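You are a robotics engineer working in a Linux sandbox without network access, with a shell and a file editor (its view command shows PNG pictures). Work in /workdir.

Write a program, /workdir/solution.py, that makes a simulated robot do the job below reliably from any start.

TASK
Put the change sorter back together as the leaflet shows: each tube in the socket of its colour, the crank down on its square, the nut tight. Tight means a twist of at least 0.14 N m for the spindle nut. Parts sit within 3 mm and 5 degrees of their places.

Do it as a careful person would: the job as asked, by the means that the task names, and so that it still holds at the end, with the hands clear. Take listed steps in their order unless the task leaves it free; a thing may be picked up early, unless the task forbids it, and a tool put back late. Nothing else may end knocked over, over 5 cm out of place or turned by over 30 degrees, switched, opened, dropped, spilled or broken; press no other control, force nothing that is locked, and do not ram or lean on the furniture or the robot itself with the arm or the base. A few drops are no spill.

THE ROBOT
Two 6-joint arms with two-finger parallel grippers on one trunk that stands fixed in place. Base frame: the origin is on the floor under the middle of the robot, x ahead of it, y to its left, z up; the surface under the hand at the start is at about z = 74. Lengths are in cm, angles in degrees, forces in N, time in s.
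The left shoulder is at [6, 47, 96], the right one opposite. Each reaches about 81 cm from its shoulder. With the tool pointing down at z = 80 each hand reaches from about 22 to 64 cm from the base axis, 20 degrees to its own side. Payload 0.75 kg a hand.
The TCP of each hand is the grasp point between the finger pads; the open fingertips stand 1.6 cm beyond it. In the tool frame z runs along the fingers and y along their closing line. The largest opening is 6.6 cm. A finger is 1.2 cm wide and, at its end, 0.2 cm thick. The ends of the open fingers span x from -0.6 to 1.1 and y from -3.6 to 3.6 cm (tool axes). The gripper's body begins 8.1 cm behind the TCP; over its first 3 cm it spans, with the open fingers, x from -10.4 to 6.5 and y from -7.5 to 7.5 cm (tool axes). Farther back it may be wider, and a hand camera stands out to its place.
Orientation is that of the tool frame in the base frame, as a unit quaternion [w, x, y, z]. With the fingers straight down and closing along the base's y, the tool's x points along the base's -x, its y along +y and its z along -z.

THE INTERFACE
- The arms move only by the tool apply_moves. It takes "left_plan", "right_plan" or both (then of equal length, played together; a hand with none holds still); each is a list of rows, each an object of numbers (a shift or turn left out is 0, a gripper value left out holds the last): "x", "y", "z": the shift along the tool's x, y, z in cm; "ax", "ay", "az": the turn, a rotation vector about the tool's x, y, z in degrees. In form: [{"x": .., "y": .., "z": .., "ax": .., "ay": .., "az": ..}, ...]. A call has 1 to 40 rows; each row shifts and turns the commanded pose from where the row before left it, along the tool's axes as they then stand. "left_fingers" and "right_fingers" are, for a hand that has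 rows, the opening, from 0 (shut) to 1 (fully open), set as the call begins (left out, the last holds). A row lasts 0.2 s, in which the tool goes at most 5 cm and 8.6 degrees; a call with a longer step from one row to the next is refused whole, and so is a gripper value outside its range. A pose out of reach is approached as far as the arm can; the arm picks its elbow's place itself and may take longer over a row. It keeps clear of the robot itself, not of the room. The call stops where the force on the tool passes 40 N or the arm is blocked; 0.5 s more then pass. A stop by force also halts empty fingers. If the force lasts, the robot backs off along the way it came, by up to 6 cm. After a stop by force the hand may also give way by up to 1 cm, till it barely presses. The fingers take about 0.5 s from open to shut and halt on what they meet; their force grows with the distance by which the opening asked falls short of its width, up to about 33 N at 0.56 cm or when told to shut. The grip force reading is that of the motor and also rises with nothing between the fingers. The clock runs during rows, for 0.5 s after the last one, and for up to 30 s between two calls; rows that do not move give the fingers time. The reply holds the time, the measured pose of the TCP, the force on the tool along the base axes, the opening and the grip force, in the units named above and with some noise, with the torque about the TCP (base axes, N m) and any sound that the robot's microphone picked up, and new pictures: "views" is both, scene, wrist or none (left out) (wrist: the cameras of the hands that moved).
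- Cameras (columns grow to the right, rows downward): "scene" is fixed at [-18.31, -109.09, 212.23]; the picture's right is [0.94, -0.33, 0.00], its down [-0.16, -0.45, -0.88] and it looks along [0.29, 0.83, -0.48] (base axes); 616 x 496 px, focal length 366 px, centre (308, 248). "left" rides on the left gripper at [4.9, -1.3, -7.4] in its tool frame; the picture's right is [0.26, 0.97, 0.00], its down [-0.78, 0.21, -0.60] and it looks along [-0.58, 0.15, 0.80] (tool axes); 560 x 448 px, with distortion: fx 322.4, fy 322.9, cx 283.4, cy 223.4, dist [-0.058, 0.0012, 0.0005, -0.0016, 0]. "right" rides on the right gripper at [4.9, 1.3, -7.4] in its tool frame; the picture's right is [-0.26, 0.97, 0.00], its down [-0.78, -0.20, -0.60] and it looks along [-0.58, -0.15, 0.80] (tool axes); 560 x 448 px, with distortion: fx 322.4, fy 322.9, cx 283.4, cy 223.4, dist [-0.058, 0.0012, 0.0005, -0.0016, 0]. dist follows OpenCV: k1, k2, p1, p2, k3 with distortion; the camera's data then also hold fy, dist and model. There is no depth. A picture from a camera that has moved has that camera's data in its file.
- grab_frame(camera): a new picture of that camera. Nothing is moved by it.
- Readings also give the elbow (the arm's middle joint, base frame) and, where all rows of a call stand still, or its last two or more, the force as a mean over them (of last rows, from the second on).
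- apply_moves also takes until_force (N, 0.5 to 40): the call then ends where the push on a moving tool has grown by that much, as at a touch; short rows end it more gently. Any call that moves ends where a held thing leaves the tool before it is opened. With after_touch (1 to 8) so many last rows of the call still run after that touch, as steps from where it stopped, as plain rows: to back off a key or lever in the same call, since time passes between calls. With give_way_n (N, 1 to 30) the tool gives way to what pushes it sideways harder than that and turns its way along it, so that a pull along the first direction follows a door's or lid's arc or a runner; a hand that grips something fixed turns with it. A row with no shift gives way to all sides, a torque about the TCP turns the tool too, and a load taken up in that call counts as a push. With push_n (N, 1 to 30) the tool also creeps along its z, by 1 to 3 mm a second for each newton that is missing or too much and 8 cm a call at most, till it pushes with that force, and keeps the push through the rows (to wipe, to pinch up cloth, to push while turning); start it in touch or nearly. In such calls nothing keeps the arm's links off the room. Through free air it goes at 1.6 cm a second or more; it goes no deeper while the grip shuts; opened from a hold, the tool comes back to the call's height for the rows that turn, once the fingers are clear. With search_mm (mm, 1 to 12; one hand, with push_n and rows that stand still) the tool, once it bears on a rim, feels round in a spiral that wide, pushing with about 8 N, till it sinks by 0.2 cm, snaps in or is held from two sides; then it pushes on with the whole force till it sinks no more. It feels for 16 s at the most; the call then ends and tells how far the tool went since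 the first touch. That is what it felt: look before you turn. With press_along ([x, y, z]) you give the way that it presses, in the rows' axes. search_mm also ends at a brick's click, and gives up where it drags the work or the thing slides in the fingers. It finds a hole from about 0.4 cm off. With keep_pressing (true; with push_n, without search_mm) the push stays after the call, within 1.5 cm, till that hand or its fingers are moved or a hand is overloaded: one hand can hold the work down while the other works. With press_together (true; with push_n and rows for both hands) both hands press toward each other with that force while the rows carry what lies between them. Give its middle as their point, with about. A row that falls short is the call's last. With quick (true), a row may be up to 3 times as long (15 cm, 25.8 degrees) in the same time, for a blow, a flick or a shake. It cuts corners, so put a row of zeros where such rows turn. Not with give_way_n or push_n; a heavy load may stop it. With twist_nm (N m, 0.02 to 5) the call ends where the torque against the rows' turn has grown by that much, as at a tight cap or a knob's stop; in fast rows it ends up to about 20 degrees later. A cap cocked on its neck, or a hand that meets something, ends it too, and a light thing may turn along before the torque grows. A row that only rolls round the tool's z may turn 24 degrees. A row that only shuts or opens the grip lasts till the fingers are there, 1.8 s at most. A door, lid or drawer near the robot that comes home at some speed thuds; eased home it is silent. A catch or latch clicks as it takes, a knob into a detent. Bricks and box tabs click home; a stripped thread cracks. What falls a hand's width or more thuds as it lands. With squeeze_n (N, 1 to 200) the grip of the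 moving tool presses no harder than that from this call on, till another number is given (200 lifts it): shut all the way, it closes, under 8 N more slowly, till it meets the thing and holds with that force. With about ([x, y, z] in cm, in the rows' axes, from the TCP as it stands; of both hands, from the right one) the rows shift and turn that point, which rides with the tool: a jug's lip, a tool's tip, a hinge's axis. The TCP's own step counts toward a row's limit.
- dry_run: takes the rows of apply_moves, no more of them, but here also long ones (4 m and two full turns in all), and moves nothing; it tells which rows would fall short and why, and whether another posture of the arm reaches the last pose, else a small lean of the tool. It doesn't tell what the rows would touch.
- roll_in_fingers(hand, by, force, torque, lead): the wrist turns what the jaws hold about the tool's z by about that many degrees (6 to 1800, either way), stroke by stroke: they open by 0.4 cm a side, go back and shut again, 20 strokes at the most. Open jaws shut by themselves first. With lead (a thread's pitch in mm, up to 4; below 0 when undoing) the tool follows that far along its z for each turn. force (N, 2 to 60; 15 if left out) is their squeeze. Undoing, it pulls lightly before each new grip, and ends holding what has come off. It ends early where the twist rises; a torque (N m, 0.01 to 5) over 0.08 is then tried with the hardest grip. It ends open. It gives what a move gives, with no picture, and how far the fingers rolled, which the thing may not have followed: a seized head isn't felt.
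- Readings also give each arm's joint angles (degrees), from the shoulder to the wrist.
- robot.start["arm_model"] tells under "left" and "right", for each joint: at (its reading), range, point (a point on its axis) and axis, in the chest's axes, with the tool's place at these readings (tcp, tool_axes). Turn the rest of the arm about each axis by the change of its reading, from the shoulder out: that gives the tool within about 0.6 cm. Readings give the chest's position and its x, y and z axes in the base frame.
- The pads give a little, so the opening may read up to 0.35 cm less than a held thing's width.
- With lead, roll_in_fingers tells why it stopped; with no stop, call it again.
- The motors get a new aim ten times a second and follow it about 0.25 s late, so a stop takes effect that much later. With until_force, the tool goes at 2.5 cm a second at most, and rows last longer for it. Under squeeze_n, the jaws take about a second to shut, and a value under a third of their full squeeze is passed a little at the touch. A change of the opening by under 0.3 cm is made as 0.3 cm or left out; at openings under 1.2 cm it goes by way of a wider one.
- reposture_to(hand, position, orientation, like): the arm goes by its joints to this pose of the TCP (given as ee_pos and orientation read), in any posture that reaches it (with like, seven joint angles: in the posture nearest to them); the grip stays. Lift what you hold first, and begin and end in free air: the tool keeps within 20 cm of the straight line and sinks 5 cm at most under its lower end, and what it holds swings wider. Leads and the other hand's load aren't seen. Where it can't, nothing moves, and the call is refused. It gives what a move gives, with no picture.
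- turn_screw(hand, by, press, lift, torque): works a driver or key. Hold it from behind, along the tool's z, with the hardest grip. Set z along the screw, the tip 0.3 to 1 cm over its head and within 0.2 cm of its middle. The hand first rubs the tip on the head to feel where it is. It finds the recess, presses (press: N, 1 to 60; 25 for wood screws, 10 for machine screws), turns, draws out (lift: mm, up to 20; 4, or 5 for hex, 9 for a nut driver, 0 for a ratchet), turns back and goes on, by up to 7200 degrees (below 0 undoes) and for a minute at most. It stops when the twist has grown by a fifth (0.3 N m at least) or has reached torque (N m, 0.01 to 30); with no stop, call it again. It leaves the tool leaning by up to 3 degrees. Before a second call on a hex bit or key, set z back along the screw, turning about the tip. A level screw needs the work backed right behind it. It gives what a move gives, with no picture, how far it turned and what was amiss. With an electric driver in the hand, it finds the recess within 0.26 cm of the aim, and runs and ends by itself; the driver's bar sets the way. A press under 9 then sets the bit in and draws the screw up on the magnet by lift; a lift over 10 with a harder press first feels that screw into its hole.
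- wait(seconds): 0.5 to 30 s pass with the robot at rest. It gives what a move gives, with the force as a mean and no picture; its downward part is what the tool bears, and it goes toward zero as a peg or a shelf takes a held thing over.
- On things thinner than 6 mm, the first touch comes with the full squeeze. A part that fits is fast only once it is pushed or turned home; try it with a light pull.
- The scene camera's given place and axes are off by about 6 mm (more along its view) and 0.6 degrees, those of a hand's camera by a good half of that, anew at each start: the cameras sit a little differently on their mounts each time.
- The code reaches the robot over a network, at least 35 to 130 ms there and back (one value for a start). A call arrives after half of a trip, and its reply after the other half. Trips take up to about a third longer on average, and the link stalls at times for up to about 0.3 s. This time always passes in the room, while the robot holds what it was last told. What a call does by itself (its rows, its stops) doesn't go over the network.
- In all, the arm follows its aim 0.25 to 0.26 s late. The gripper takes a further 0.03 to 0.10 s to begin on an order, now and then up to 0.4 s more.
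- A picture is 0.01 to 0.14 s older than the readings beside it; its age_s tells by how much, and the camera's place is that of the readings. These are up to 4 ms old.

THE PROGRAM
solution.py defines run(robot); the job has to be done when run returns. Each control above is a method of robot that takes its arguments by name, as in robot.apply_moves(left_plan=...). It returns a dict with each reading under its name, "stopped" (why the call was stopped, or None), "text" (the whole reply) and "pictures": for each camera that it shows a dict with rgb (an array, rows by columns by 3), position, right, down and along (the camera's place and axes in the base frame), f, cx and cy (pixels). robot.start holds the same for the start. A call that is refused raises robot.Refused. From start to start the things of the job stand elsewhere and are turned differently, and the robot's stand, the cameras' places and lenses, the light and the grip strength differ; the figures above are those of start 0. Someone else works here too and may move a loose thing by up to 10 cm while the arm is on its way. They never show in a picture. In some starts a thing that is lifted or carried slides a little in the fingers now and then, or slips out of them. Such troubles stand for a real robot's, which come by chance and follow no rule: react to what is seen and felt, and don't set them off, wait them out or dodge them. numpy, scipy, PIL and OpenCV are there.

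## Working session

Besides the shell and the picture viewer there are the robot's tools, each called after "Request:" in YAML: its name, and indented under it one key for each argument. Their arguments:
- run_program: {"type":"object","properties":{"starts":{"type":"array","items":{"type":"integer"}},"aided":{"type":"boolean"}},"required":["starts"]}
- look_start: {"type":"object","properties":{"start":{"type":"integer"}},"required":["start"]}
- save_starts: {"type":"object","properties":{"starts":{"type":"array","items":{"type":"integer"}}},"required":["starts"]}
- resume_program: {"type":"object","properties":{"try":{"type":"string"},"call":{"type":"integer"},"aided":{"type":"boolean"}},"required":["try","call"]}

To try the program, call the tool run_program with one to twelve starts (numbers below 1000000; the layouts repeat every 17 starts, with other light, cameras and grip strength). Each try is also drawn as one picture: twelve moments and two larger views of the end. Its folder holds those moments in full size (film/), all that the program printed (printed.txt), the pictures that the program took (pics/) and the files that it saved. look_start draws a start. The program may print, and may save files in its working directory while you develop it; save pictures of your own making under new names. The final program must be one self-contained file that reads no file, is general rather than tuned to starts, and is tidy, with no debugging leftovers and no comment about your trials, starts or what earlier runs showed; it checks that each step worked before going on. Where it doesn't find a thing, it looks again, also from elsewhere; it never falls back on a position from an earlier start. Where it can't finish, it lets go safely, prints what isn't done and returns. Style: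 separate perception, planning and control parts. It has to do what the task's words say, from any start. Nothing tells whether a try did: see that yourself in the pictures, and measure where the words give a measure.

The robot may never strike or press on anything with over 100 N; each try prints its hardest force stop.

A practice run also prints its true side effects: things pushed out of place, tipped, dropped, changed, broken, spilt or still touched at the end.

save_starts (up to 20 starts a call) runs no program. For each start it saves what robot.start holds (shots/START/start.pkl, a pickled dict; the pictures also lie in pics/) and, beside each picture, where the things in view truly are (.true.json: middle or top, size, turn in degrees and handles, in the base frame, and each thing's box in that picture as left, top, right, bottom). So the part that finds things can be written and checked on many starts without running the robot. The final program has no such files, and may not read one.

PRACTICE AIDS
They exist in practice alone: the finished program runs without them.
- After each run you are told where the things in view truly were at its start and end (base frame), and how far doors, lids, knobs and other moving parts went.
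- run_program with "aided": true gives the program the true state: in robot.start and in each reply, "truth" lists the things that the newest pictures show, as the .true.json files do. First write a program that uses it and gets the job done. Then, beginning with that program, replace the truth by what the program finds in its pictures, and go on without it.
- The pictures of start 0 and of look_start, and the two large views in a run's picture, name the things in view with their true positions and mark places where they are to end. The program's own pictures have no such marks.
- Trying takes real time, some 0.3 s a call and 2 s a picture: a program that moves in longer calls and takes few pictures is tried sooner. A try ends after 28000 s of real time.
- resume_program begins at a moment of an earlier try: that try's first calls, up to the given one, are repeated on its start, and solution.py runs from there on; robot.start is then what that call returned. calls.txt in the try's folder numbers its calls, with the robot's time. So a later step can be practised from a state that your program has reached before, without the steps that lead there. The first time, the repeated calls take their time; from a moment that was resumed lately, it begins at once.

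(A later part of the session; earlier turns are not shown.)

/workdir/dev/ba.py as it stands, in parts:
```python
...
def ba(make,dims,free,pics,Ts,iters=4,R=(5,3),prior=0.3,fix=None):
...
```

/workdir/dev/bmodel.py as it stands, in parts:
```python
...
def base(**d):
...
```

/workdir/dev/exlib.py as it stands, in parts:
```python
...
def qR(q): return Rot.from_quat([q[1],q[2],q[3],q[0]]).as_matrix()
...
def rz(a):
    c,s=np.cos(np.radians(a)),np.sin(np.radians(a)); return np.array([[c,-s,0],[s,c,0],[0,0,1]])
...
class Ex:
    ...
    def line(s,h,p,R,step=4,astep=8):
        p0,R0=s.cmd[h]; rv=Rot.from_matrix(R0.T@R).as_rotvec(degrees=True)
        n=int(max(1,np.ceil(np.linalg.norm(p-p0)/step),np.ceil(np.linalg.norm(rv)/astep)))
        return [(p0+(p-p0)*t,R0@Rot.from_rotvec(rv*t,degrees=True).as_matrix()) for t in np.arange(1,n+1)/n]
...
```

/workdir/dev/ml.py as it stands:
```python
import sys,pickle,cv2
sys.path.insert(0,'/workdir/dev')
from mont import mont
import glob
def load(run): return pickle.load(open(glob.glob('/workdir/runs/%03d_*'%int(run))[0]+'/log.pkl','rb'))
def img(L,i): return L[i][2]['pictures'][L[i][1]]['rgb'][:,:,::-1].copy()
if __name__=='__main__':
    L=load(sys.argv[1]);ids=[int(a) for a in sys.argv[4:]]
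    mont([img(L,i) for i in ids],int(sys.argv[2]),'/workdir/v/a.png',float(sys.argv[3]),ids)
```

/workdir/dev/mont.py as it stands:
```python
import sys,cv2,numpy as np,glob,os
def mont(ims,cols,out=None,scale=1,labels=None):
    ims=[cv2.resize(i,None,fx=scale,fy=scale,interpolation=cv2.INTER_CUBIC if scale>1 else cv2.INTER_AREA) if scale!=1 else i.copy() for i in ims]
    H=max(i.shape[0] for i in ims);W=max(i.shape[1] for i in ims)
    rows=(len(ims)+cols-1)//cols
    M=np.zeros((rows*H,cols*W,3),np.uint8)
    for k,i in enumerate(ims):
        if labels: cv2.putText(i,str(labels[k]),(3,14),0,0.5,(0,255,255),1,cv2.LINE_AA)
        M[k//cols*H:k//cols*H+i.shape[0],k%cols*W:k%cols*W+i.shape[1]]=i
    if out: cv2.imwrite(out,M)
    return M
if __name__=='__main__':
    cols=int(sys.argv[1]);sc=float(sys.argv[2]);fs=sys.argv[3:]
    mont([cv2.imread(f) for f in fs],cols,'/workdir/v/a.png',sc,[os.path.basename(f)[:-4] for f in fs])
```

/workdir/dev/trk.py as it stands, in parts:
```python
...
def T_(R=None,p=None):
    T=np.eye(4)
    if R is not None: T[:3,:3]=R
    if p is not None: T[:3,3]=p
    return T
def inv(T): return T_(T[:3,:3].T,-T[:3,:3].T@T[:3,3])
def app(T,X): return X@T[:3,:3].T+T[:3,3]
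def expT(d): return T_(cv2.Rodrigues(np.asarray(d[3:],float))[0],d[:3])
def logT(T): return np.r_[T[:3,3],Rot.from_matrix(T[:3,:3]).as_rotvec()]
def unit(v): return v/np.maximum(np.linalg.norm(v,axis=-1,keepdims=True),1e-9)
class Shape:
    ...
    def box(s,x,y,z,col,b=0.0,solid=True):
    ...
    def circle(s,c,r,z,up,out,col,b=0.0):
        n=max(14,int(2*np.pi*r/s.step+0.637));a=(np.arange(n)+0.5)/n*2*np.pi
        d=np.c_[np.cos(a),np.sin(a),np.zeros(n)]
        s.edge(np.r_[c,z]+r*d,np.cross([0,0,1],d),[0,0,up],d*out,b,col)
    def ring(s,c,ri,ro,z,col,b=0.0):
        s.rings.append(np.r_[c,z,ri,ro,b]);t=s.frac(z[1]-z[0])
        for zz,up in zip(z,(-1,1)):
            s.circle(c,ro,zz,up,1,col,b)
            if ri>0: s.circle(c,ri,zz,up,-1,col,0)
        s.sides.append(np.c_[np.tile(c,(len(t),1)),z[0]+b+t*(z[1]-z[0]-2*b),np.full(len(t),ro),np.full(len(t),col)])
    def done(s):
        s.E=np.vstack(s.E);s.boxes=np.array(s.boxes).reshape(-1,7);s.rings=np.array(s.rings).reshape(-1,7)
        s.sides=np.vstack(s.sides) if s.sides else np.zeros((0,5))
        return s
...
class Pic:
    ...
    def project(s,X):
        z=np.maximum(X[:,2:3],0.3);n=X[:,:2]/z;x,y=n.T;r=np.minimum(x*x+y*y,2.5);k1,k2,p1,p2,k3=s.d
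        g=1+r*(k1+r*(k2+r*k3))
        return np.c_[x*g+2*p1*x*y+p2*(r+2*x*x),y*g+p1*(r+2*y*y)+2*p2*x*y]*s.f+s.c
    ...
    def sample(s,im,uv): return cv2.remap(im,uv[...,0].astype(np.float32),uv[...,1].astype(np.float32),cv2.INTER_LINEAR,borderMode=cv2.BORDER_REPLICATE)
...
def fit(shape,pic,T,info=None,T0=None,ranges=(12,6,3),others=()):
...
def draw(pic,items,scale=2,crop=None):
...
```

View /workdir/v/a.png

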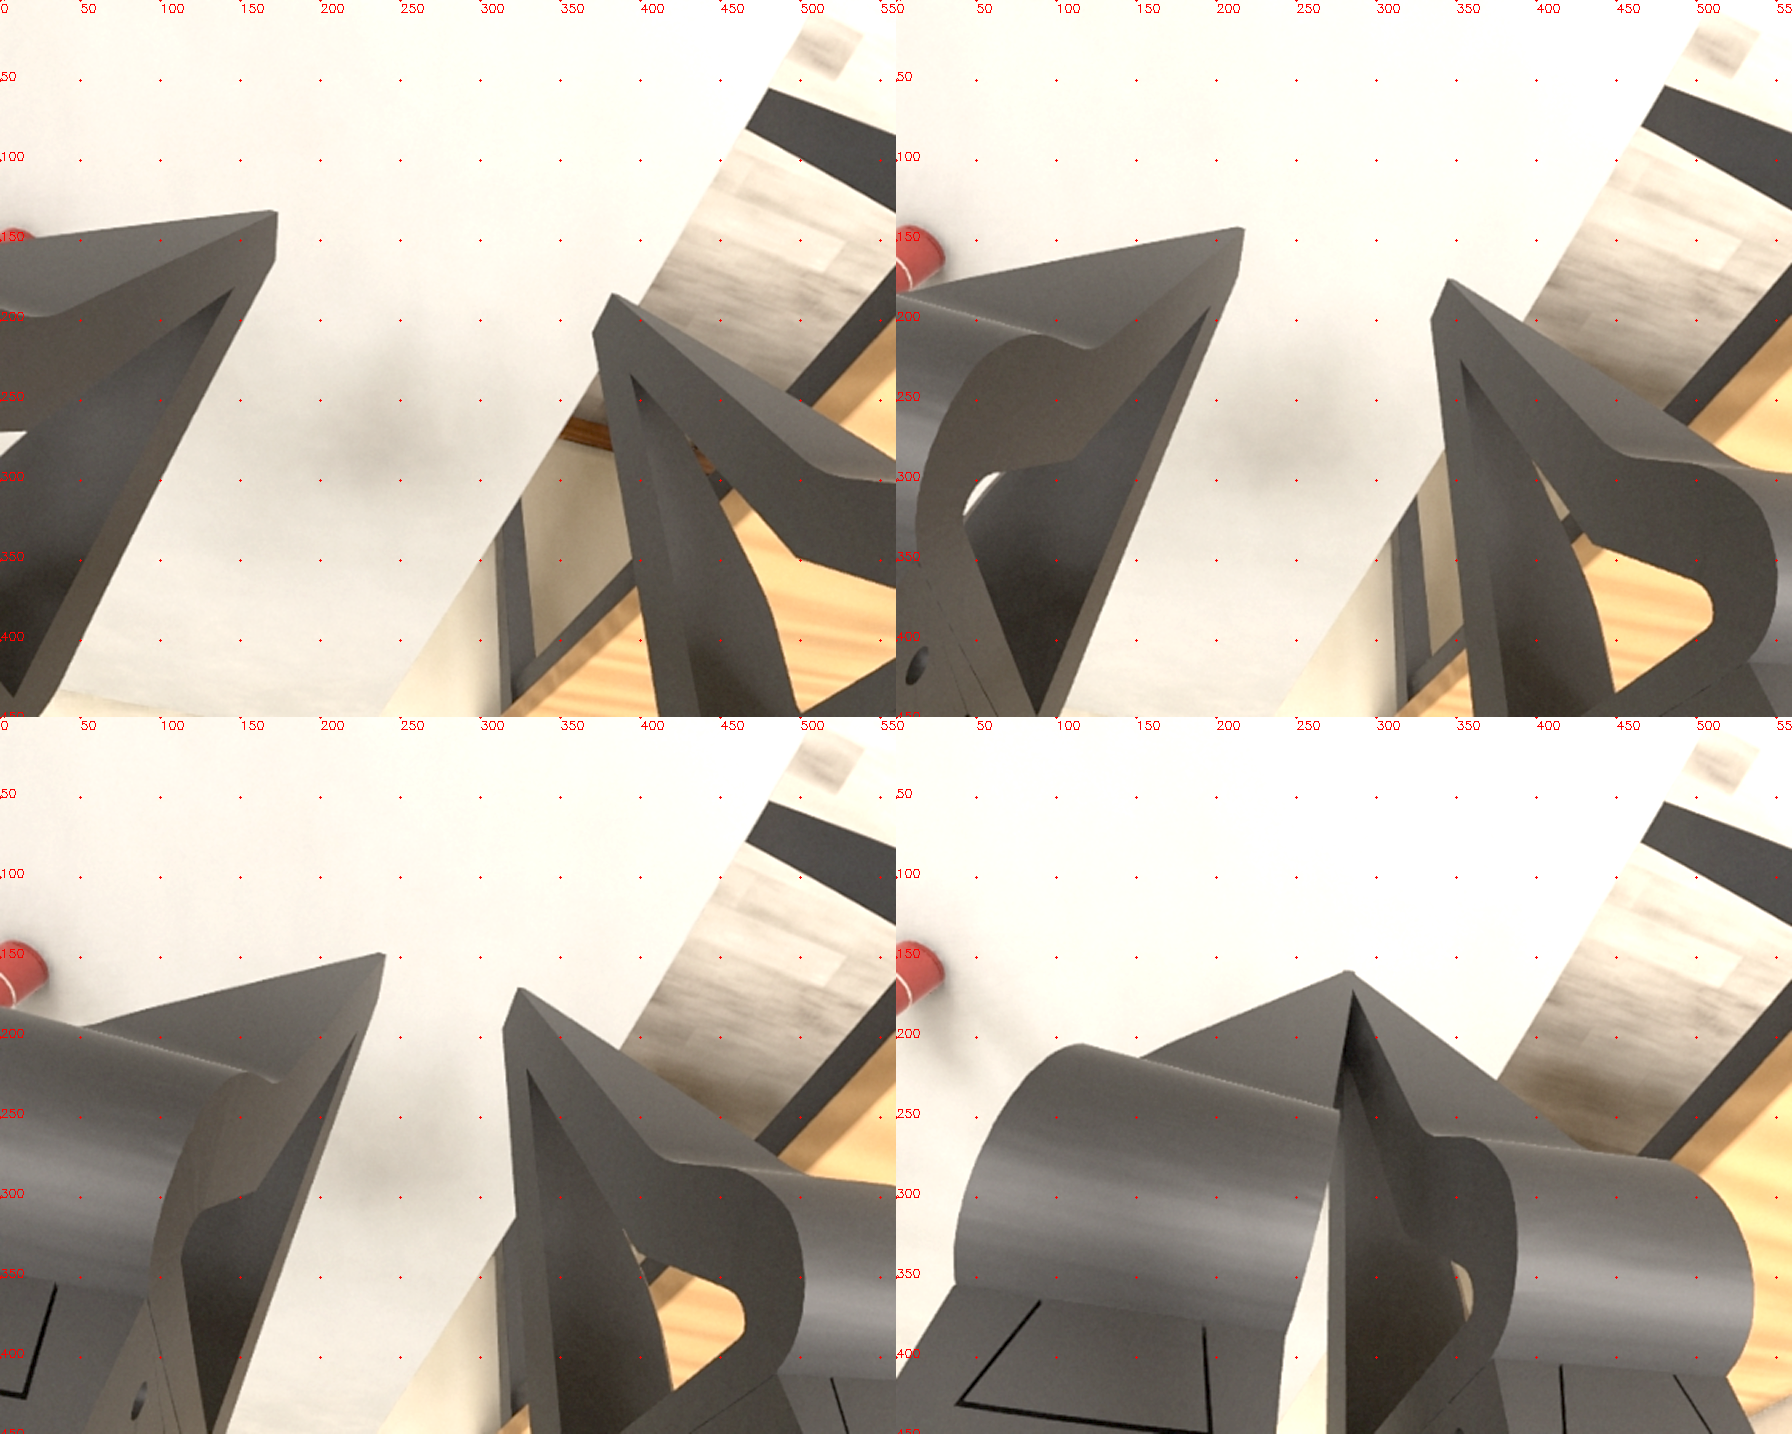

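```bash
cd /workdir; cat > dev/f1.py <<'EOF'
import sys;sys.path.insert(0,'dev')
from ml import *;from exlib import *;from trk import *
from scipy.optimize import least_squares
L=load(6)
def mount(r,h,pic): return inv(T_(qR(r[h+'_orientation']),r[h+'_ee_pos']))@pic.read
# nominal mounts
for h in ('left','right'):
    M=[]
    for s in range(17):
        d=pickle.load(open(f'shots/{s}/start.pkl','rb'));p=Pic(d['pictures'][h]);M.append(logT(mount(d,h,p)))
        if s<4: print(p.f,p.c,p.d)
    M=np.array(M);print(h,np.round(M.mean(0),4).tolist(),np.round(M.std(0),4).tolist())
    if h=='left': Tm=expT(M.mean(0))
pic=Pic(L[0][2]['pictures']['left'])
def tri(obs):
    f=lambda X:np.concatenate([pic.project(app(inv(Tm),np.array([[X[0],sg*(X[1]+w/2),X[2]]])))[0]-np.array(uv)/1.6 for sg,w,uv in obs])
    r=least_squares(f,[0,0,0]);return r.x,np.abs(r.fun).max()
print('tipU',tri([(-1,6.6,(277,212)),(-1,4,(348,229)),(-1,2.6,(385,238)),(1,6.6,(612,293)),(1,4,(552,279)),(1,2.6,(519,271))]))
print('tipL',tri([(-1,6.6,(275,260)),(-1,4,(342,275)),(1,6.6,(593,333)),(1,4,(535,320)),(1,2.6,(503,311))]))
print('win',tri([(-1,6.6,(234,288)),(-1,4,(314,307)),(-1,2.6,(357,315)),(1,6.6,(631,374)),(1,4,(566,360)),(1,2.6,(527,351))]))
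print('kneeI',tri([(-1,6.6,(42,316)),(-1,4,(197,349)),(-1,2.6,(278,366)),(1,6.6,(820,470)),(1,4,(718,452)),(1,2.6,(665,442)),(1,0,(534,417))]))
print('kneeO',tri([(1,4,(845,467)),(1,2.6,(808,457)),(1,0,(695,434))]))
print('knI',tri([(-1,4,(150,335)),(-1,2.6,(250,356)),(-1,0,(443,393)),(1,4,(800,463)),(1,2.6,(745,452)),(1,0,(580,420))]))
print('knO',tri([(-1,0,(186,327)),(1,0,(778,443))]))
print('baseO',tri([(-1,0,(60,567)),(1,0,(830,660))]))
print('baseI',tri([(-1,0,(390,612)),(1,0,(597,641)),(1,2.6,(777,657)),(-1,2.6,(148,580))]))
EOF
python3 dev/f1.py
```

```text
[322.4 322.9] [283.4 223.4] [-0.06  0.    0.   -0.    0.  ]
[322.4 322.9] [283.4 223.4] [-0.06  0.    0.   -0.    0.  ]
[322.4 322.9] [283.4 223.4] [-0.06  0.    0.   -0.    0.  ]
[322.4 322.9] [283.4 223.4] [-0.06  0.    0.   -0.    0.  ]
left [4.8351, -1.3047, -7.3153, -0.5433, -0.4182, 1.2638] [0.0744, 0.0435, 0.0622, 0.0009, 0.0014, 0.0014]
[322.4 322.9] [283.4 223.4] [-0.06  0.    0.   -0.    0.  ]
[322.4 322.9] [283.4 223.4] [-0.06  0.    0.   -0.    0.  ]
[322.4 322.9] [283.4 223.4] [-0.06  0.    0.   -0.    0.  ]
[322.4 322.9] [283.4 223.4] [-0.06  0.    0.   -0.    0.  ]
right [4.8365, 1.3097, -7.4198, -0.4483, -0.5821, 1.76] [0.0739, 0.0712, 0.0258, 0.001, 0.0015, 0.0015]
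tipU (array([0.14, 0.33, 2.95]), np.float64(6.394922312356869))
tipL (array([-1.01,  0.35,  3.03]), np.float64(5.073263564498916))
win (array([-0.52,  0.5 ,  0.83]), np.float64(6.546953098183849))
kneeI (array([ 1.4 ,  0.89, -3.27]), np.float64(21.202314993750804))
kneeO (array([ 1.86,  2.07, -3.62]), np.float64(4.786594840336761))
knI (array([ 2.19,  0.8 , -4.14]), np.float64(19.886318941907803))
knO (array([ 2.03,  2.87, -3.74]), np.float64(2.018458127169538))
baseO (array([ 1.2 ,  3.04, -5.5 ]), np.float64(1.2138837123342228))
baseI (array([ 1.38,  0.93, -5.59]), np.float64(18.297342954455047))
```

```bash
cd /workdir; cat >> dev/f1.py <<'EOF'
OBS=dict(tipU=[(-1,6.6,(277,212)),(-1,4,(348,229)),(-1,2.6,(385,238)),(1,6.6,(612,293)),(1,4,(552,279)),(1,2.6,(519,271))],
tipL=[(-1,6.6,(275,260)),(-1,4,(342,275)),(1,6.6,(593,333)),(1,4,(535,320)),(1,2.6,(503,311))],
win=[(-1,6.6,(234,288)),(-1,4,(314,307)),(-1,2.6,(357,315)),(1,6.6,(631,374)),(1,4,(566,360)),(1,2.6,(527,351))],
kneeI=[(-1,6.6,(42,316)),(-1,4,(197,349)),(-1,2.6,(278,366)),(1,6.6,(820,470)),(1,4,(718,452)),(1,2.6,(665,442)),(1,0,(534,417))],
kneeO=[(1,4,(845,467)),(1,2.6,(808,457)),(1,0,(695,434))],
knI=[(-1,4,(150,335)),(-1,2.6,(250,356)),(-1,0,(443,393)),(1,4,(800,463)),(1,2.6,(745,452)),(1,0,(580,420))],
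knO=[(-1,0,(186,327)),(1,0,(778,443))],baseO=[(-1,0,(60,567)),(1,0,(830,660))],baseI=[(-1,0,(390,612)),(1,0,(597,641)),(1,2.6,(777,657)),(-1,2.6,(148,580))])
def f(x):
    T=inv(expT(x[:6])@Tm);X=x[6:].reshape(-1,3)
    return np.concatenate([pic.project(app(T,np.array([[P[0],sg*(P[1]+w/2),P[2]]])))[0]-np.array(uv)/1.6 for P,o in zip(X,OBS.values()) for sg,w,uv in o]+[x[:6]/[.3,.3,.3,.01,.01,.01]])
r=least_squares(f,np.zeros(6+3*len(OBS)),loss='soft_l1');print(r.x[:6]);print(dict(zip(OBS,r.x[6:].reshape(-1,3).round(2).tolist())));print(r.fun.round(1))
EOF
python3 dev/f1.py | tail -7
```

```text
baseO (array([ 1.2 ,  3.04, -5.5 ]), np.float64(1.2138837123342228))
baseI (array([ 1.38,  0.93, -5.59]), np.float64(18.297342954455047))
[-0.    0.22  0.    0.   -0.    0.01]
{'tipU': [0.71, 0.01, 1.72], 'tipL': [-0.23, -0.01, 1.66], 'win': [0.12, 0.16, -0.14], 'kneeI': [1.8, 0.55, -3.74], 'kneeO': [1.78, 2.37, -3.54], 'knI': [2.53, 0.52, -4.56], 'knO': [2.56, 2.32, -4.42], 'baseO': [1.88, 2.47, -5.84], 'baseI': [1.94, 0.66, -5.87]}
[-0.   0.6 -0.3  0.2 -0.1  0.   0.3  0.1  0.  -0.5 -0.4 -0.6 -0.3  0.2 -0.1  0.2  0.1 -0.4 -0.  -0.6 -0.3  0.4 -0.8  0.2  0.1 -0.8 -0.  -0.1  0.4  0.3 -1.2 -0.2 -0.5  0.3  0.7  1.3 -0.2  0.1 -0.2
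 -0.4  0.9  1.   0.4 -0.  -4.5 -1.1  0.5 -0.4  1.5 -0.5 -6.6 -0.4  0.2  1.4 -1.8 -0.5  2.4 -0.1 -0.6  0.2  2.3  0.8 -8.7 -1.1 -0.6  0.3  0.1 -1.  -0.2  1.5  0.1 -0.8 -0.1  1.4 -0.5  1.7  2.2 -0.5
 -0.1 -0.1  3.  -0.1 -0.   0.7  0.   0.4 -0.   0.7]
```

```bash
cd /workdir; cat > dev/f2.py <<'EOF'
import sys;sys.path.insert(0,'dev')
from ml import *;from exlib import *;from trk import *
from scipy.optimize import least_squares
from scipy.sparse import lil_matrix
L=load(6)
NOM={'left':expT([4.8351,-1.3047,-7.3153,-0.5433,-0.4182,1.2638]),'right':expT([4.8365,1.3097,-7.4198,-0.4483,-0.5821,1.76])}
G=[]
for s in range(17):
    d=pickle.load(open(f'shots/{s}/start.pkl','rb'))
    for h in NOM: G.append((h,[(Pic(d['pictures'][h]),d[h+'_gripper_width'])]))
G.append(('left',[(Pic(L[i][2]['pictures']['left']),w) for i,w in zip(range(5),(6.6,5.28,3.96,2.64,1.32))]))
G.append(('right',[(Pic(L[8+i][2]['pictures']['right']),w) for i,w in zip(range(5),(6.6,5.28,3.96,2.64,1.32))]))
g0=np.array([0.7,0.08,1.6,1.8,2.3, -0.23,1.6,-2.8,0.55,0.])
def pts(g,w):
    A=np.array([g[0],g[1],g[2]]);B=np.array([g[3],g[4],-3.5]);C=np.array([g[0],g[9],g[2]]);D=np.array([g[5],g[9],g[6]]);E=np.array([g[7],g[8],-4.5])
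    P=[];T=[];O=[]
    for a,b,t,o in ((A,B,np.linspace(0.03,0.65,16),[1,1,0]),(C,D,np.linspace(0.2,0.8,6),[0,-1,0.2]),(D,E,np.linspace(0.04,0.8,16),[0,-1,0])):
        P.append(a+t[:,None]*(b-a));T.append(np.tile(unit(b-a),(len(t),1)));O.append(np.tile(o,(len(t),1)))
    P,T,O=map(np.vstack,(P,T,O));P=P+[0,w/2,0];m=[1,-1,1]
    return np.vstack([P,P*m]),np.vstack([T,T*m]),np.vstack([O,O*m])
def measure(pic,T,g,w,R):
    P,Tn,O=pts(g,w);uv=pic.project(app(T,P));t=unit(pic.project(app(T,P+0.01*Tn))-uv);n=np.c_[-t[:,1],t[:,0]]
    n*=np.sign(((pic.project(app(T,P+0.01*O))-uv)*n).sum(1))[:,None]
    s=np.arange(-R,R+.01,0.5);C=pic.sample(pic.img,uv[:,None]+s[None,:,None]*n[:,None]).mean(2)
    Gd=C[:,2:]-C[:,:-2];k=Gd[:,1:-1].argmax(1)+1;r=np.arange(len(k));a,b,c=Gd[r,k-1],Gd[r,k],Gd[r,k+1]
    off=s[k+1]+np.clip(0.25*(a-c)/np.minimum(a-2*b+c,-1e-6),-.3,.3);ok=(b>12)&(uv>4).all(1)&(uv<[555,443]).all(1)
    return uv+n*off[:,None],n,ok
g=g0.copy();X=np.zeros((len(G),6));PR=np.array([.25,.25,.25,.006,.006,.006])
for R in (30,12,4,3):
    M=[[measure(p,inv(expT(X[i])@NOM[h]) if 0 else inv(NOM[h]@expT(X[i])),g,w,R) for p,w in ps] for i,(h,ps) in enumerate(G)]
    def res(i,x,g):
        h,ps=G[i];T=inv(NOM[h]@expT(x))
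        return np.concatenate([((p.project(app(T,pts(g,w)[0]))-m)*n).sum(1)*ok/0.4 for (p,w),(m,n,ok) in zip(ps,M[i])]+[x/PR])
    sizes=[len(res(i,X[i],g)) for i in range(len(G))];S=lil_matrix((sum(sizes),10+6*len(G)));o=0
    for i,n in enumerate(sizes): S[o:o+n,:10]=1;S[o:o+n,10+6*i:16+6*i]=1;o+=n
    r=least_squares(lambda x:np.concatenate([res(i,x[10+6*i:16+6*i],x[:10]) for i in range(len(G))]),np.r_[g,X.ravel()],jac_sparsity=S,loss='cauchy',f_scale=max(2,R/3),x_scale='jac',max_nfev=25)
    g=r.x[:10];X=r.x[10:].reshape(-1,6);print(R,np.round(g,3).tolist(),np.median(np.abs(r.fun[r.fun!=0]))*0.4)
np.set_printoptions(precision=3)
for k,h in enumerate(NOM): print(h,X[k::2].mean(0),X[k::2].std(0))
print(X[-2:],X[16:18])
pickle.dump((g,X),open('dev/fing.pkl','wb'))
EOF
time python3 dev/f2.py
```

```text
30 [0.736, 0.112, 1.655, 1.78, 2.439, -0.263, 1.554, -2.52, 0.636, -0.012] 0.4677443233487164
12 [0.739, 0.122, 1.642, 1.771, 2.484, -0.265, 1.59, -2.469, 0.621, -0.015] 0.2846037959275626
4 [0.737, 0.135, 1.634, 1.769, 2.475, -0.261, 1.594, -2.456, 0.613, -0.014] 0.23604793520514736
3 [0.735, 0.146, 1.626, 1.769, 2.475, -0.259, 1.597, -2.448, 0.609, -0.015] 0.22117806642672477
left [ 0.016  0.039 -0.158 -0.008  0.002  0.001] [0.134 0.153 0.397 0.01  0.011 0.006]
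right [ 0.025  0.292 -0.273  0.002  0.006  0.015] [0.187 0.808 1.563 0.02  0.02  0.044]
[[ 0.114  0.032 -0.04  -0.005  0.011  0.002]
 [ 0.15   0.083  0.316 -0.008  0.011  0.002]] [[ 0.104  0.036 -0.059 -0.006  0.011  0.001]
 [ 0.149  0.093  0.291 -0.008  0.011  0.002]]
real	0m12.387s
user	0m11.827s
sys	0m0.233s
```

```bash
cd /workdir; cat >> dev/ba.py <<'EOF'
NOM={'left':expT([4.8351,-1.3047,-7.3153,-0.5433,-0.4182,1.2638]),'right':expT([4.8365,1.3097,-7.4198,-0.4483,-0.5821,1.76])}
BLADE=np.array([(.74,0,1.63),(-.26,0,1.6),(.74,.14,1.63),(-.26,.14,1.6),(1.8,.5,-3.5),(1.77,2.47,-3.5),(-2.65,.64,-5),(-2.3,2.5,-4),(1,.66,-5.8),(-2,.7,-6.5)])
KNUCKLE=np.array([(x,y,z) for x,z in ((1.8,-3.5),(2.6,-4.35),(2.65,-5.1),(1.9,-5.9),(1.9,-7),(0,-5),(0,-7)) for y in (.55,2.5)])
def fmask(pic,mount,w,grow=9):
    m=np.zeros((pic.h,pic.w),np.uint8)
    for P in (BLADE,KNUCKLE):
        for sg in (1,-1):
            uv=pic.project(app(inv(mount),(P+[0,w/2,0])*[1,sg,1]));cv2.fillConvexPoly(m,cv2.convexHull(uv.astype(np.int32)),1)
    return cv2.dilate(m,np.ones((2*grow+1,)*2,np.uint8))>0
def getpics(L,grow=12):
    out=[]
    for l in L:
        p=Pic(l[2]['pictures'][l[1]]);p.mask=fmask(p,NOM[l[1]],l[3][l[1]+'_gripper_width'],grow);out.append(p)
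    return out
EOF
cat > dev/b3.py <<'EOF'
import sys;sys.path.insert(0,'dev')
from ml import *;from exlib import rz;from ba import *;from bmodel import *
L=load(4);pics=getpics(L);D,Ts,_=pickle.load(open('dev/base_fit.pkl','rb'))
W=T_(rz(-173),[40.4,-5.1,74]);Ts[14]=inv(pics[14].read)@pics[16].read@Ts[16]
D.update(sy=1.8,ly0=7.4,ly1=8.6,nr=0.3,ob=0.05)
free=[k for k in D if k not in('px',)]
D=ba(base,D,free,pics,Ts,iters=6,R=(10,5))
D=ba(base,D,free,pics,Ts,iters=14,R=(4,3))
pickle.dump((D,Ts,0),open('dev/base_fit2.pkl','wb'))
sh=base(**D)
mont([draw(pics[i],[(sh,Ts[i])],2.8,760) for i in (13,31,21,34)],2,'v/a.png')
EOF
time python3 dev/b3.py | tail -8
```

```text
10 score 0.664 max step 0.001
11 score 0.664 max step 0.001
12 score 0.664 max step 0.001
13 score 0.664 max step 0.0
py=8.969, ph=1.711, pb=0.402, tx=3.417, ty0=-2.625, ty1=8.432, th=11.504, tb=0.516, sy=1.730, sr=0.386, sh=19.120, lx0=0.910, lx1=1.498, ly0=7.245, ly1=8.328, lh=12.139, ky=-5.313, kx0=-5.590, kx1=-1.994, kx2=1.716, kx3=5.607, kh=2.741, ri0=1.188, ri1=1.244, ri2=1.359, ri3=1.512, ro0=1.488, ro1=1.553, ro2=1.658, ro3=1.814, ox0=7.727, ox1=9.107, oy0=-8.787, oy1=-4.206, oh=9.458, gy0=-8.149, gy1=-7.659, gx=8.271, nx=8.406, ny=-5.282, nr=0.285, nh=10.194, ob=0.024
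sd [0.   0.02 0.02 0.01 0.01 0.01 0.02 0.02 0.01 0.   0.03 0.01 0.01 0.01 0.01 0.02 0.01 0.01 0.01 0.01 0.01 0.02 0.01 0.01 0.01 0.01 0.01 0.   0.   0.   0.01 0.01 0.01 0.01 0.02 0.01 0.01 0.01 0.01
 0.01 0.01 0.02 0.02]
[0.65 0.6  0.6  0.59 0.59 0.62 0.63 0.61 0.69 0.65 0.64 0.61 0.65 0.57 0.68 0.65 0.67 0.66 0.6  0.74 0.76 0.7  0.68 0.68 0.67 0.67 0.69 0.77 0.72 0.69 0.7  0.71 0.63 0.71 0.71 0.65 0.63 0.73]
real	0m41.644s
user	1m12.105s
sys	0m0.371s
```

View /workdir/v/a.png

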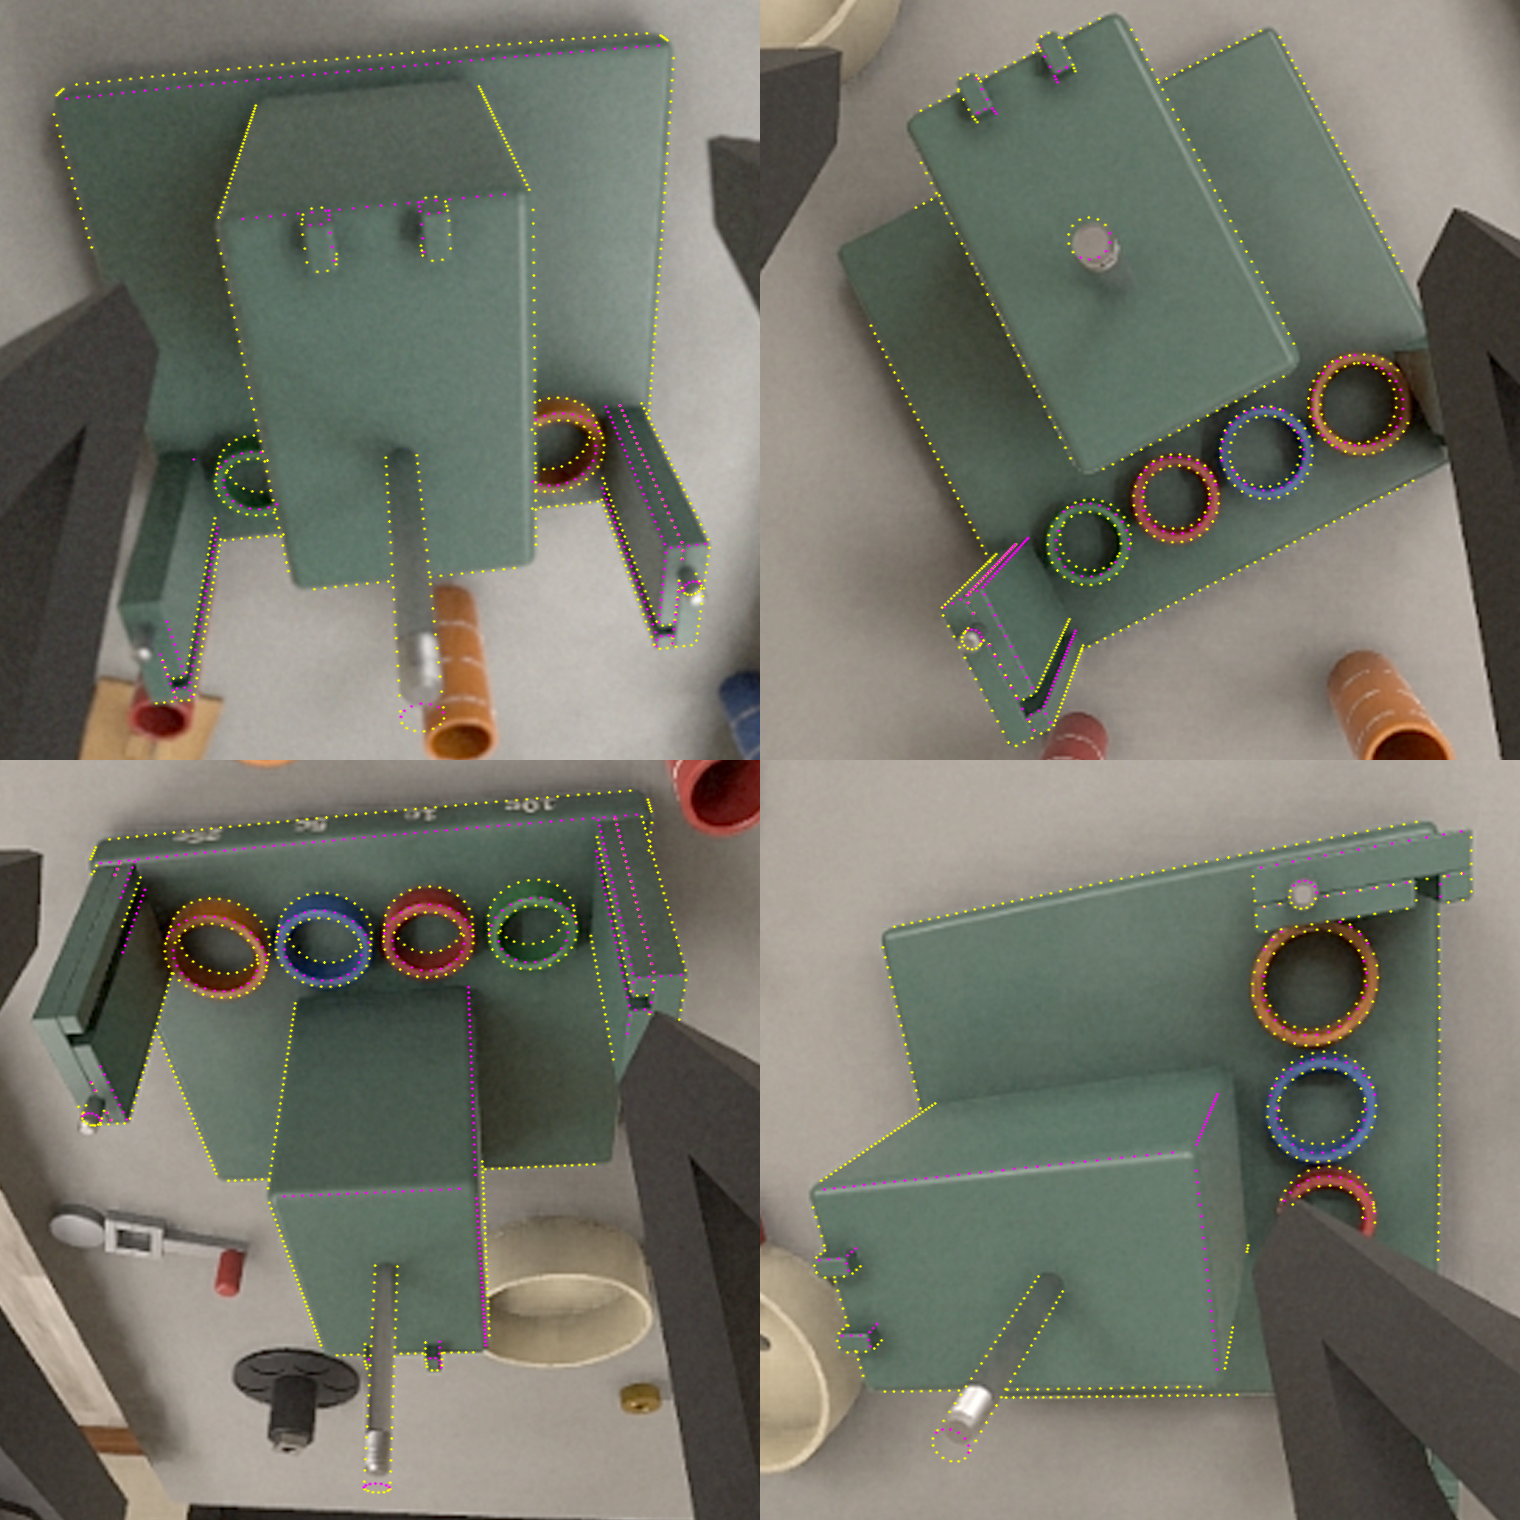

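```bash
cd /workdir; cat > dev/b4.py <<'EOF'
import sys;sys.path.insert(0,'dev')
from ml import *;from exlib import rz;from ba import *;from bmodel import *
L=load(4);pics=getpics(L);D,Ts,_=pickle.load(open('dev/base_fit2.pkl','rb'))
def bill(pic,T,c,half,s):
    eye=inv(T)[:3,3];a=unit(np.cross([0,0,1],eye-c));u,v=np.meshgrid(np.arange(-half*s,half*s)/s,-np.arange(-half*s,half*s)/s)
    X=c+u.reshape(-1,1)*a+v.reshape(-1,1)*[0,0,1.];uv=pic.project(app(T,X)).reshape(u.shape+(2,)).astype(np.float32)
    im=cv2.remap(pic.rgb[:,:,::-1].copy(),uv[...,0],uv[...,1],cv2.INTER_LANCZOS4);im=(255*(im/255.)**0.7).astype(np.uint8)
    for k in np.arange(-half,half,0.5):
        y=int((half-k)*s);cv2.line(im,(0,y),(40,y),(0,0,255));cv2.line(im,(im.shape[1]-40,y),(im.shape[1],y),(0,0,255));cv2.putText(im,'%.1f'%(c[2]+k),(0,y-2),0,0.4,(0,0,255));cv2.line(im,(y,0),(y,20),(0,0,255))
    cv2.putText(im,'el %.0f'%np.degrees(np.arcsin(unit(eye-c)[2])),(60,30),0,0.5,(255,0,0))
    return im
out=[bill(pics[i],Ts[i],np.array([0,1.73,18.]),2,80) for i in (19,21,23,25,27)]+[bill(pics[i],Ts[i],np.array([x,-5.28,10.]),2,80) for i,x in ((19,8.4),(21,8.4),(23,-8.4),(25,8.4),(27,8.4))]
mont(out,5,'v/a.png')
EOF
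python3 dev/b4.py
```

```text
(no output)
```

View /workdir/v/a.png

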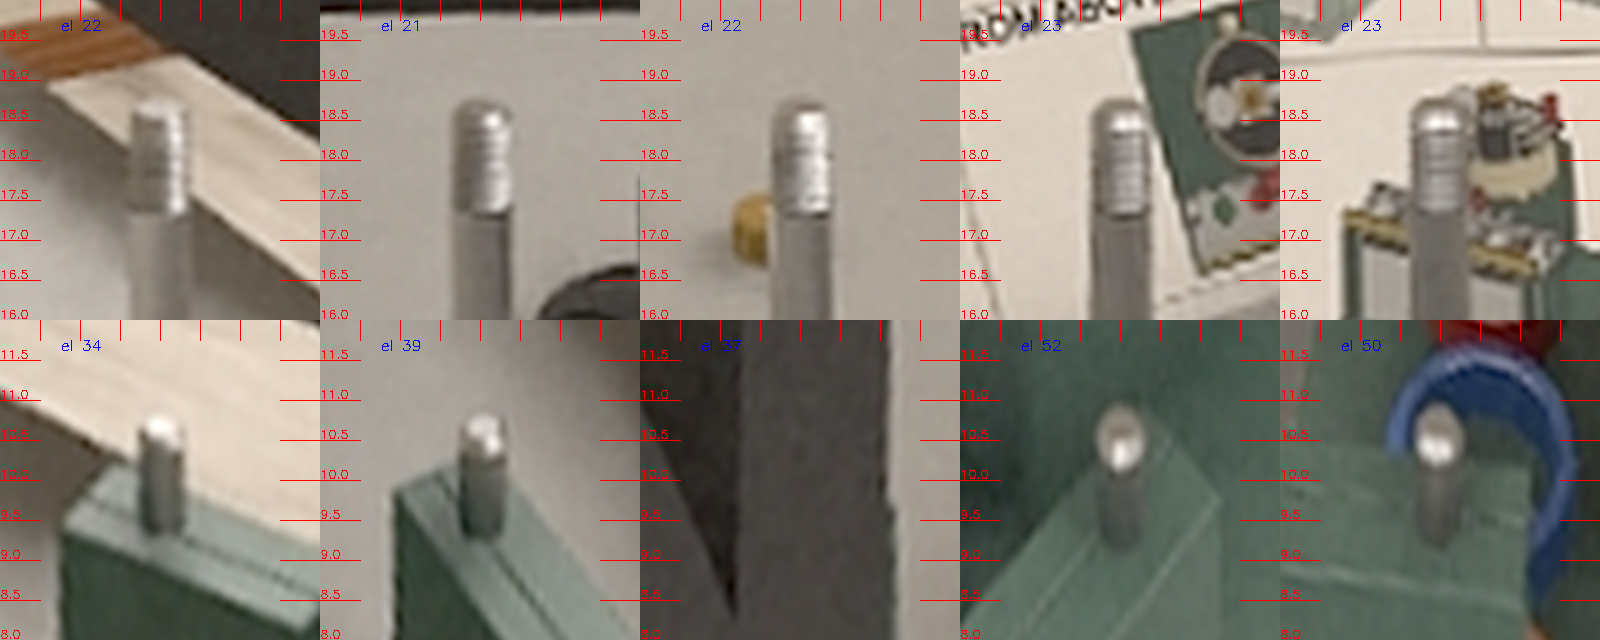

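```bash
cd /workdir; cat > dev/pmodel.py <<'EOF'
from trk import *
def G(d): return type('D',(),d)
BOWL=dict(ro=5.25,ri=4.9,h=3.8,fl=0.3,hr=0.48,tw=0.8,ty=6.9,th=0.5,sw=1.5,sy=-7.1,sh=1.6,sz=0.0,swall=0.3,sy1=-4.9)
def bowl(**d):
    g=G(d);s=Shape(0.3)
    s.ring((0,0),g.ri,g.ro,(0,g.h),0,0.04);s.ring((0,0),g.hr,g.ri+0.1,(0,g.fl),0)
    s.box((-g.tw,g.tw),(5.0,g.ty),(0,g.th),0,0.04)
    s.box((-g.sw,g.sw),(g.sy,g.sy+g.swall),(g.sz,g.sh),1,0.05)
    for m in (-1,1): s.box((m*(g.sw-g.swall),m*g.sw),(g.sy,g.sy1),(g.sz,g.sh),1,0.05)
    s.box((-g.sw+.1,g.sw-.1),(g.sy+.1,g.sy1),(g.sz,g.sz+0.3),1,0.0)
    return s.done()
DISC=dict(r=4.6,t=0.5,hr=1.5,hh=4.6,q=0.9,h=5.4,br=0.48,hb=0.1)
def disc(**d):
    g=G(d);s=Shape(0.2)
    s.ring((0,0),0,g.r,(0,g.t),0,0.05);s.ring((0,0),0,g.hr,(0.2,g.hh),0,g.hb);s.box((-g.q,g.q),(-g.q,g.q),(g.hh-0.2,g.h),1,0.04);s.circle((0,0),g.br,g.h,1,-1,1)
    return s.done()
CRANK=dict(qi=1.0,qo=1.6,t=0.8,aw=0.6,ax=6.5,at=0.6,kx=5.8,kr=0.65,kh=3.2,kb=0.25,wx=-3.05,wr=1.5,wt=0.8)
def crank(**d):
    g=G(d);s=Shape(0.2)
    for m in (-1,1):
        s.box((m*g.qi,m*g.qo),(-g.qo,g.qo),(0,g.t),0,0.03);s.box((-g.qi,g.qi),(m*g.qi,m*g.qo),(0,g.t),0,0.03)
    s.box((g.qo,g.ax),(-g.aw,g.aw),(0,g.at),0,0.03);s.ring((g.kx,0),0,g.kr,(g.at,g.kh),1,g.kb);s.ring((g.wx,0),0,g.wr,(0,g.wt),0,0.03)
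    return s.done()
NUT=dict(r=1.4,h=1.4,br=0.42,b=0.08)
def nut(**d):
    g=G(d);s=Shape(0.15);s.ring((0,0),g.br,g.r,(0,g.h),0,g.b);return s.done()
TUBE=dict(r=1.453,ri=1.27,h=7.5,b=0.04)
def tube(**d):
    g=G(d);s=Shape(0.25);s.ring((0,0),g.ri,g.r,(0,g.h),0,g.b);return s.done()
RAIL=dict(x=9.1,y=2.55,fl=0.4,h=1.6,wy=2.2,wb=2.25,bh=1.6,px=8.4,py=0.9,pr=0.4,c0=-5.6,c1=-2.0,c2=1.7,c3=5.6,r0=0.93,r1=0.98,r2=1.1,r3=1.25,yz=0.4)
def rail(**d):
    g=G(d);s=Shape(0.3)
    s.box((-g.x,g.x),(-g.y,g.y),(0,g.fl),0,0.03);s.box((-g.x,g.x),(-g.y,-g.wy),(g.yz,g.h),1,0.04);s.box((-g.x,g.x),(g.wb,g.y),(g.fl-0.1,g.bh),0,0.04)
    for m in (-1,1): s.circle((m*g.px,g.py),g.pr,g.fl,1,-1,0)
    for k in range(4): s.circle((d['c%d'%k],g.py),d['r%d'%k],g.fl,1,-1,0)
    return s.done()
SHIELD=dict(x=8.2,t=0.2,z=7.0,h=7.6,gt=0.15,gx=8.2)
def shield(**d):
    g=G(d);s=Shape(0.3)
    s.box((-g.x,g.x),(-g.t,g.t),(g.z,g.h),0,0.03);s.box((-g.gx,g.gx),(-g.gt,g.gt),(0,g.z),1,0.0,solid=False)
    return s.done()
STAND=dict(x=7.5,y=3.0,t=0.4,bx0=5.0,bx1=6.0,by0=0.25,by1=1.1,h=2.2)
def stand(**d):
    g=G(d);s=Shape(0.3);s.box((-g.x,g.x),(-g.y,g.y),(0,g.t),0,0.04)
    for m in (-1,1):
        for n in (-1,1): s.box((m*g.bx0,m*g.bx1),(n*g.by0,n*g.by1),(g.t-.1,g.h),0,0.04)
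    return s.done()
EOF
cat > dev/p1.py <<'EOF'
import sys;sys.path.insert(0,'dev')
from ml import *;from exlib import rz;from ba import *;from pmodel import *
L=load(5);pics=getpics(L,10)
J=dict(bowl=(bowl,BOWL,range(2,10),[41.8,-20.8,74],121,[0,0.1,0],['ro']),disc=(disc,DISC,range(10,18),[59.7,-34,74],85,[0,0,0],['r']),
 crank=(crank,CRANK,range(18,26),[36.6,-37,74],-76,[-1,0,0],['qo']),nut=(nut,NUT,range(26,30),[28.9,-6.1,74],80,[0,0,0],['r']),
 rail=(rail,RAIL,range(30,36),[42.3,25.4,74],-94,[0,0,0],['x']),shield=(shield,SHIELD,range(36,42),[62.1,26.9,74.4],-64,[0,0,0],['x','h']),
 stand=(stand,STAND,range(36,42),[62.2,26.9,74],-64,[0,0,0],['x']),tube=(tube,TUBE,range(42,45),[50.6,43.5,74],0,[0,0,0],['h']))
out=[]
for n in sys.argv[1:]:
    mk,D,ids,c,yaw,off,fixed=J[n];W=T_(rz(yaw),c)@T_(None,off);sh=mk(**D);Ts=[];P=[pics[i] for i in ids]
    for pic in P:
        T0=inv(pic.read)@W;best=(-1,None);rng=np.random.default_rng(0)
        for k in range(40):
            d=np.r_[rng.normal(0,0.8,3)*(k>0),0,0,rng.normal(0,0.05)*(k>0)]
            T,V=fit(sh,pic,T0@expT(d),np.diag([2,2,2,1500,1500,300.]),T0,ranges=(20,10,5,3))
            if V and V['score']>best[0]: best=(V['score'],T)
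        Ts.append(best[1])
    print(n);D=dict(D);free=[k for k in D if k not in fixed]
    import io,contextlib
    with contextlib.redirect_stdout(io.StringIO()): D=ba(mk,D,free,P,Ts,iters=8,R=(10,5),prior=0.15)
    f=io.StringIO()
    with contextlib.redirect_stdout(f): D=ba(mk,D,free,P,Ts,iters=10,R=(4,3),prior=0.1)
    print('\n'.join(f.getvalue().split('\n')[9:]))
    pickle.dump((D,Ts),open('dev/fit_%s.pkl'%n,'wb'));sh=mk(**D)
    out+=[draw(P[i],[(sh,Ts[i])],2,450) for i in ([0,2,3,5] if len(P)>5 else [0,1,2,-1])]
mont(out,4,'v/a.png')
EOF
export OMP_NUM_THREADS=1 OPENBLAS_NUM_THREADS=1; time python3 dev/p1.py bowl disc crank rail
```

```text
bowl
9 score 0.744 max step 0.001
ri=4.905, h=3.650, fl=0.310, hr=0.477, tw=0.794, ty=6.791, th=0.227, sw=1.516, sy=-7.184, sh=1.467, sz=0.119, swall=0.276, sy1=-4.858
sd [0.01 0.02 0.03 0.01 0.01 0.04 0.05 0.01 0.02 0.03 0.04 0.02 0.06]
[0.73 0.8  0.75 0.69 0.8  0.63 0.78 0.78]

disc
9 score 0.786 max step 0.0
t=0.414, hr=1.557, hh=4.570, q=0.903, h=5.363, br=0.471, hb=-0.102
sd [0.01 0.01 0.02 0.   0.02 0.01 0.03]
[0.82 0.77 0.77 0.8  0.78 0.83 0.78 0.75]

crank
9 score 0.637 max step 0.004
qi=0.986, t=0.779, aw=0.591, ax=6.425, at=0.748, kx=5.637, kr=0.687, kh=3.096, kb=0.069, wx=-3.104, wr=1.575, wt=0.792
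sd [0.01 0.01 0.01 0.03 0.02 0.02 0.01 0.03 0.04 0.01 0.01 0.02]
[0.57 0.57 0.78 0.62 0.66 0.53 0.64 0.72]

rail
9 score 0.785 max step 0.002
y=2.591, fl=0.443, h=1.479, wy=2.229, wb=2.301, bh=1.305, px=8.423, py=0.851, pr=0.365, c0=-5.623, c1=-2.020, c2=1.687, c3=5.591, r0=0.927, r1=0.991, r2=1.103, r3=1.252, yz=0.407
sd [0.01 0.03 0.04 0.01 0.01 0.03 0.02 0.01 0.01 0.02 0.02 0.02 0.02 0.01 0.01 0.01 0.01 0.03]
[0.75 0.89 0.73 0.77 0.75 0.83]

real	0m27.527s
user	0m26.578s
sys	0m0.267s
```

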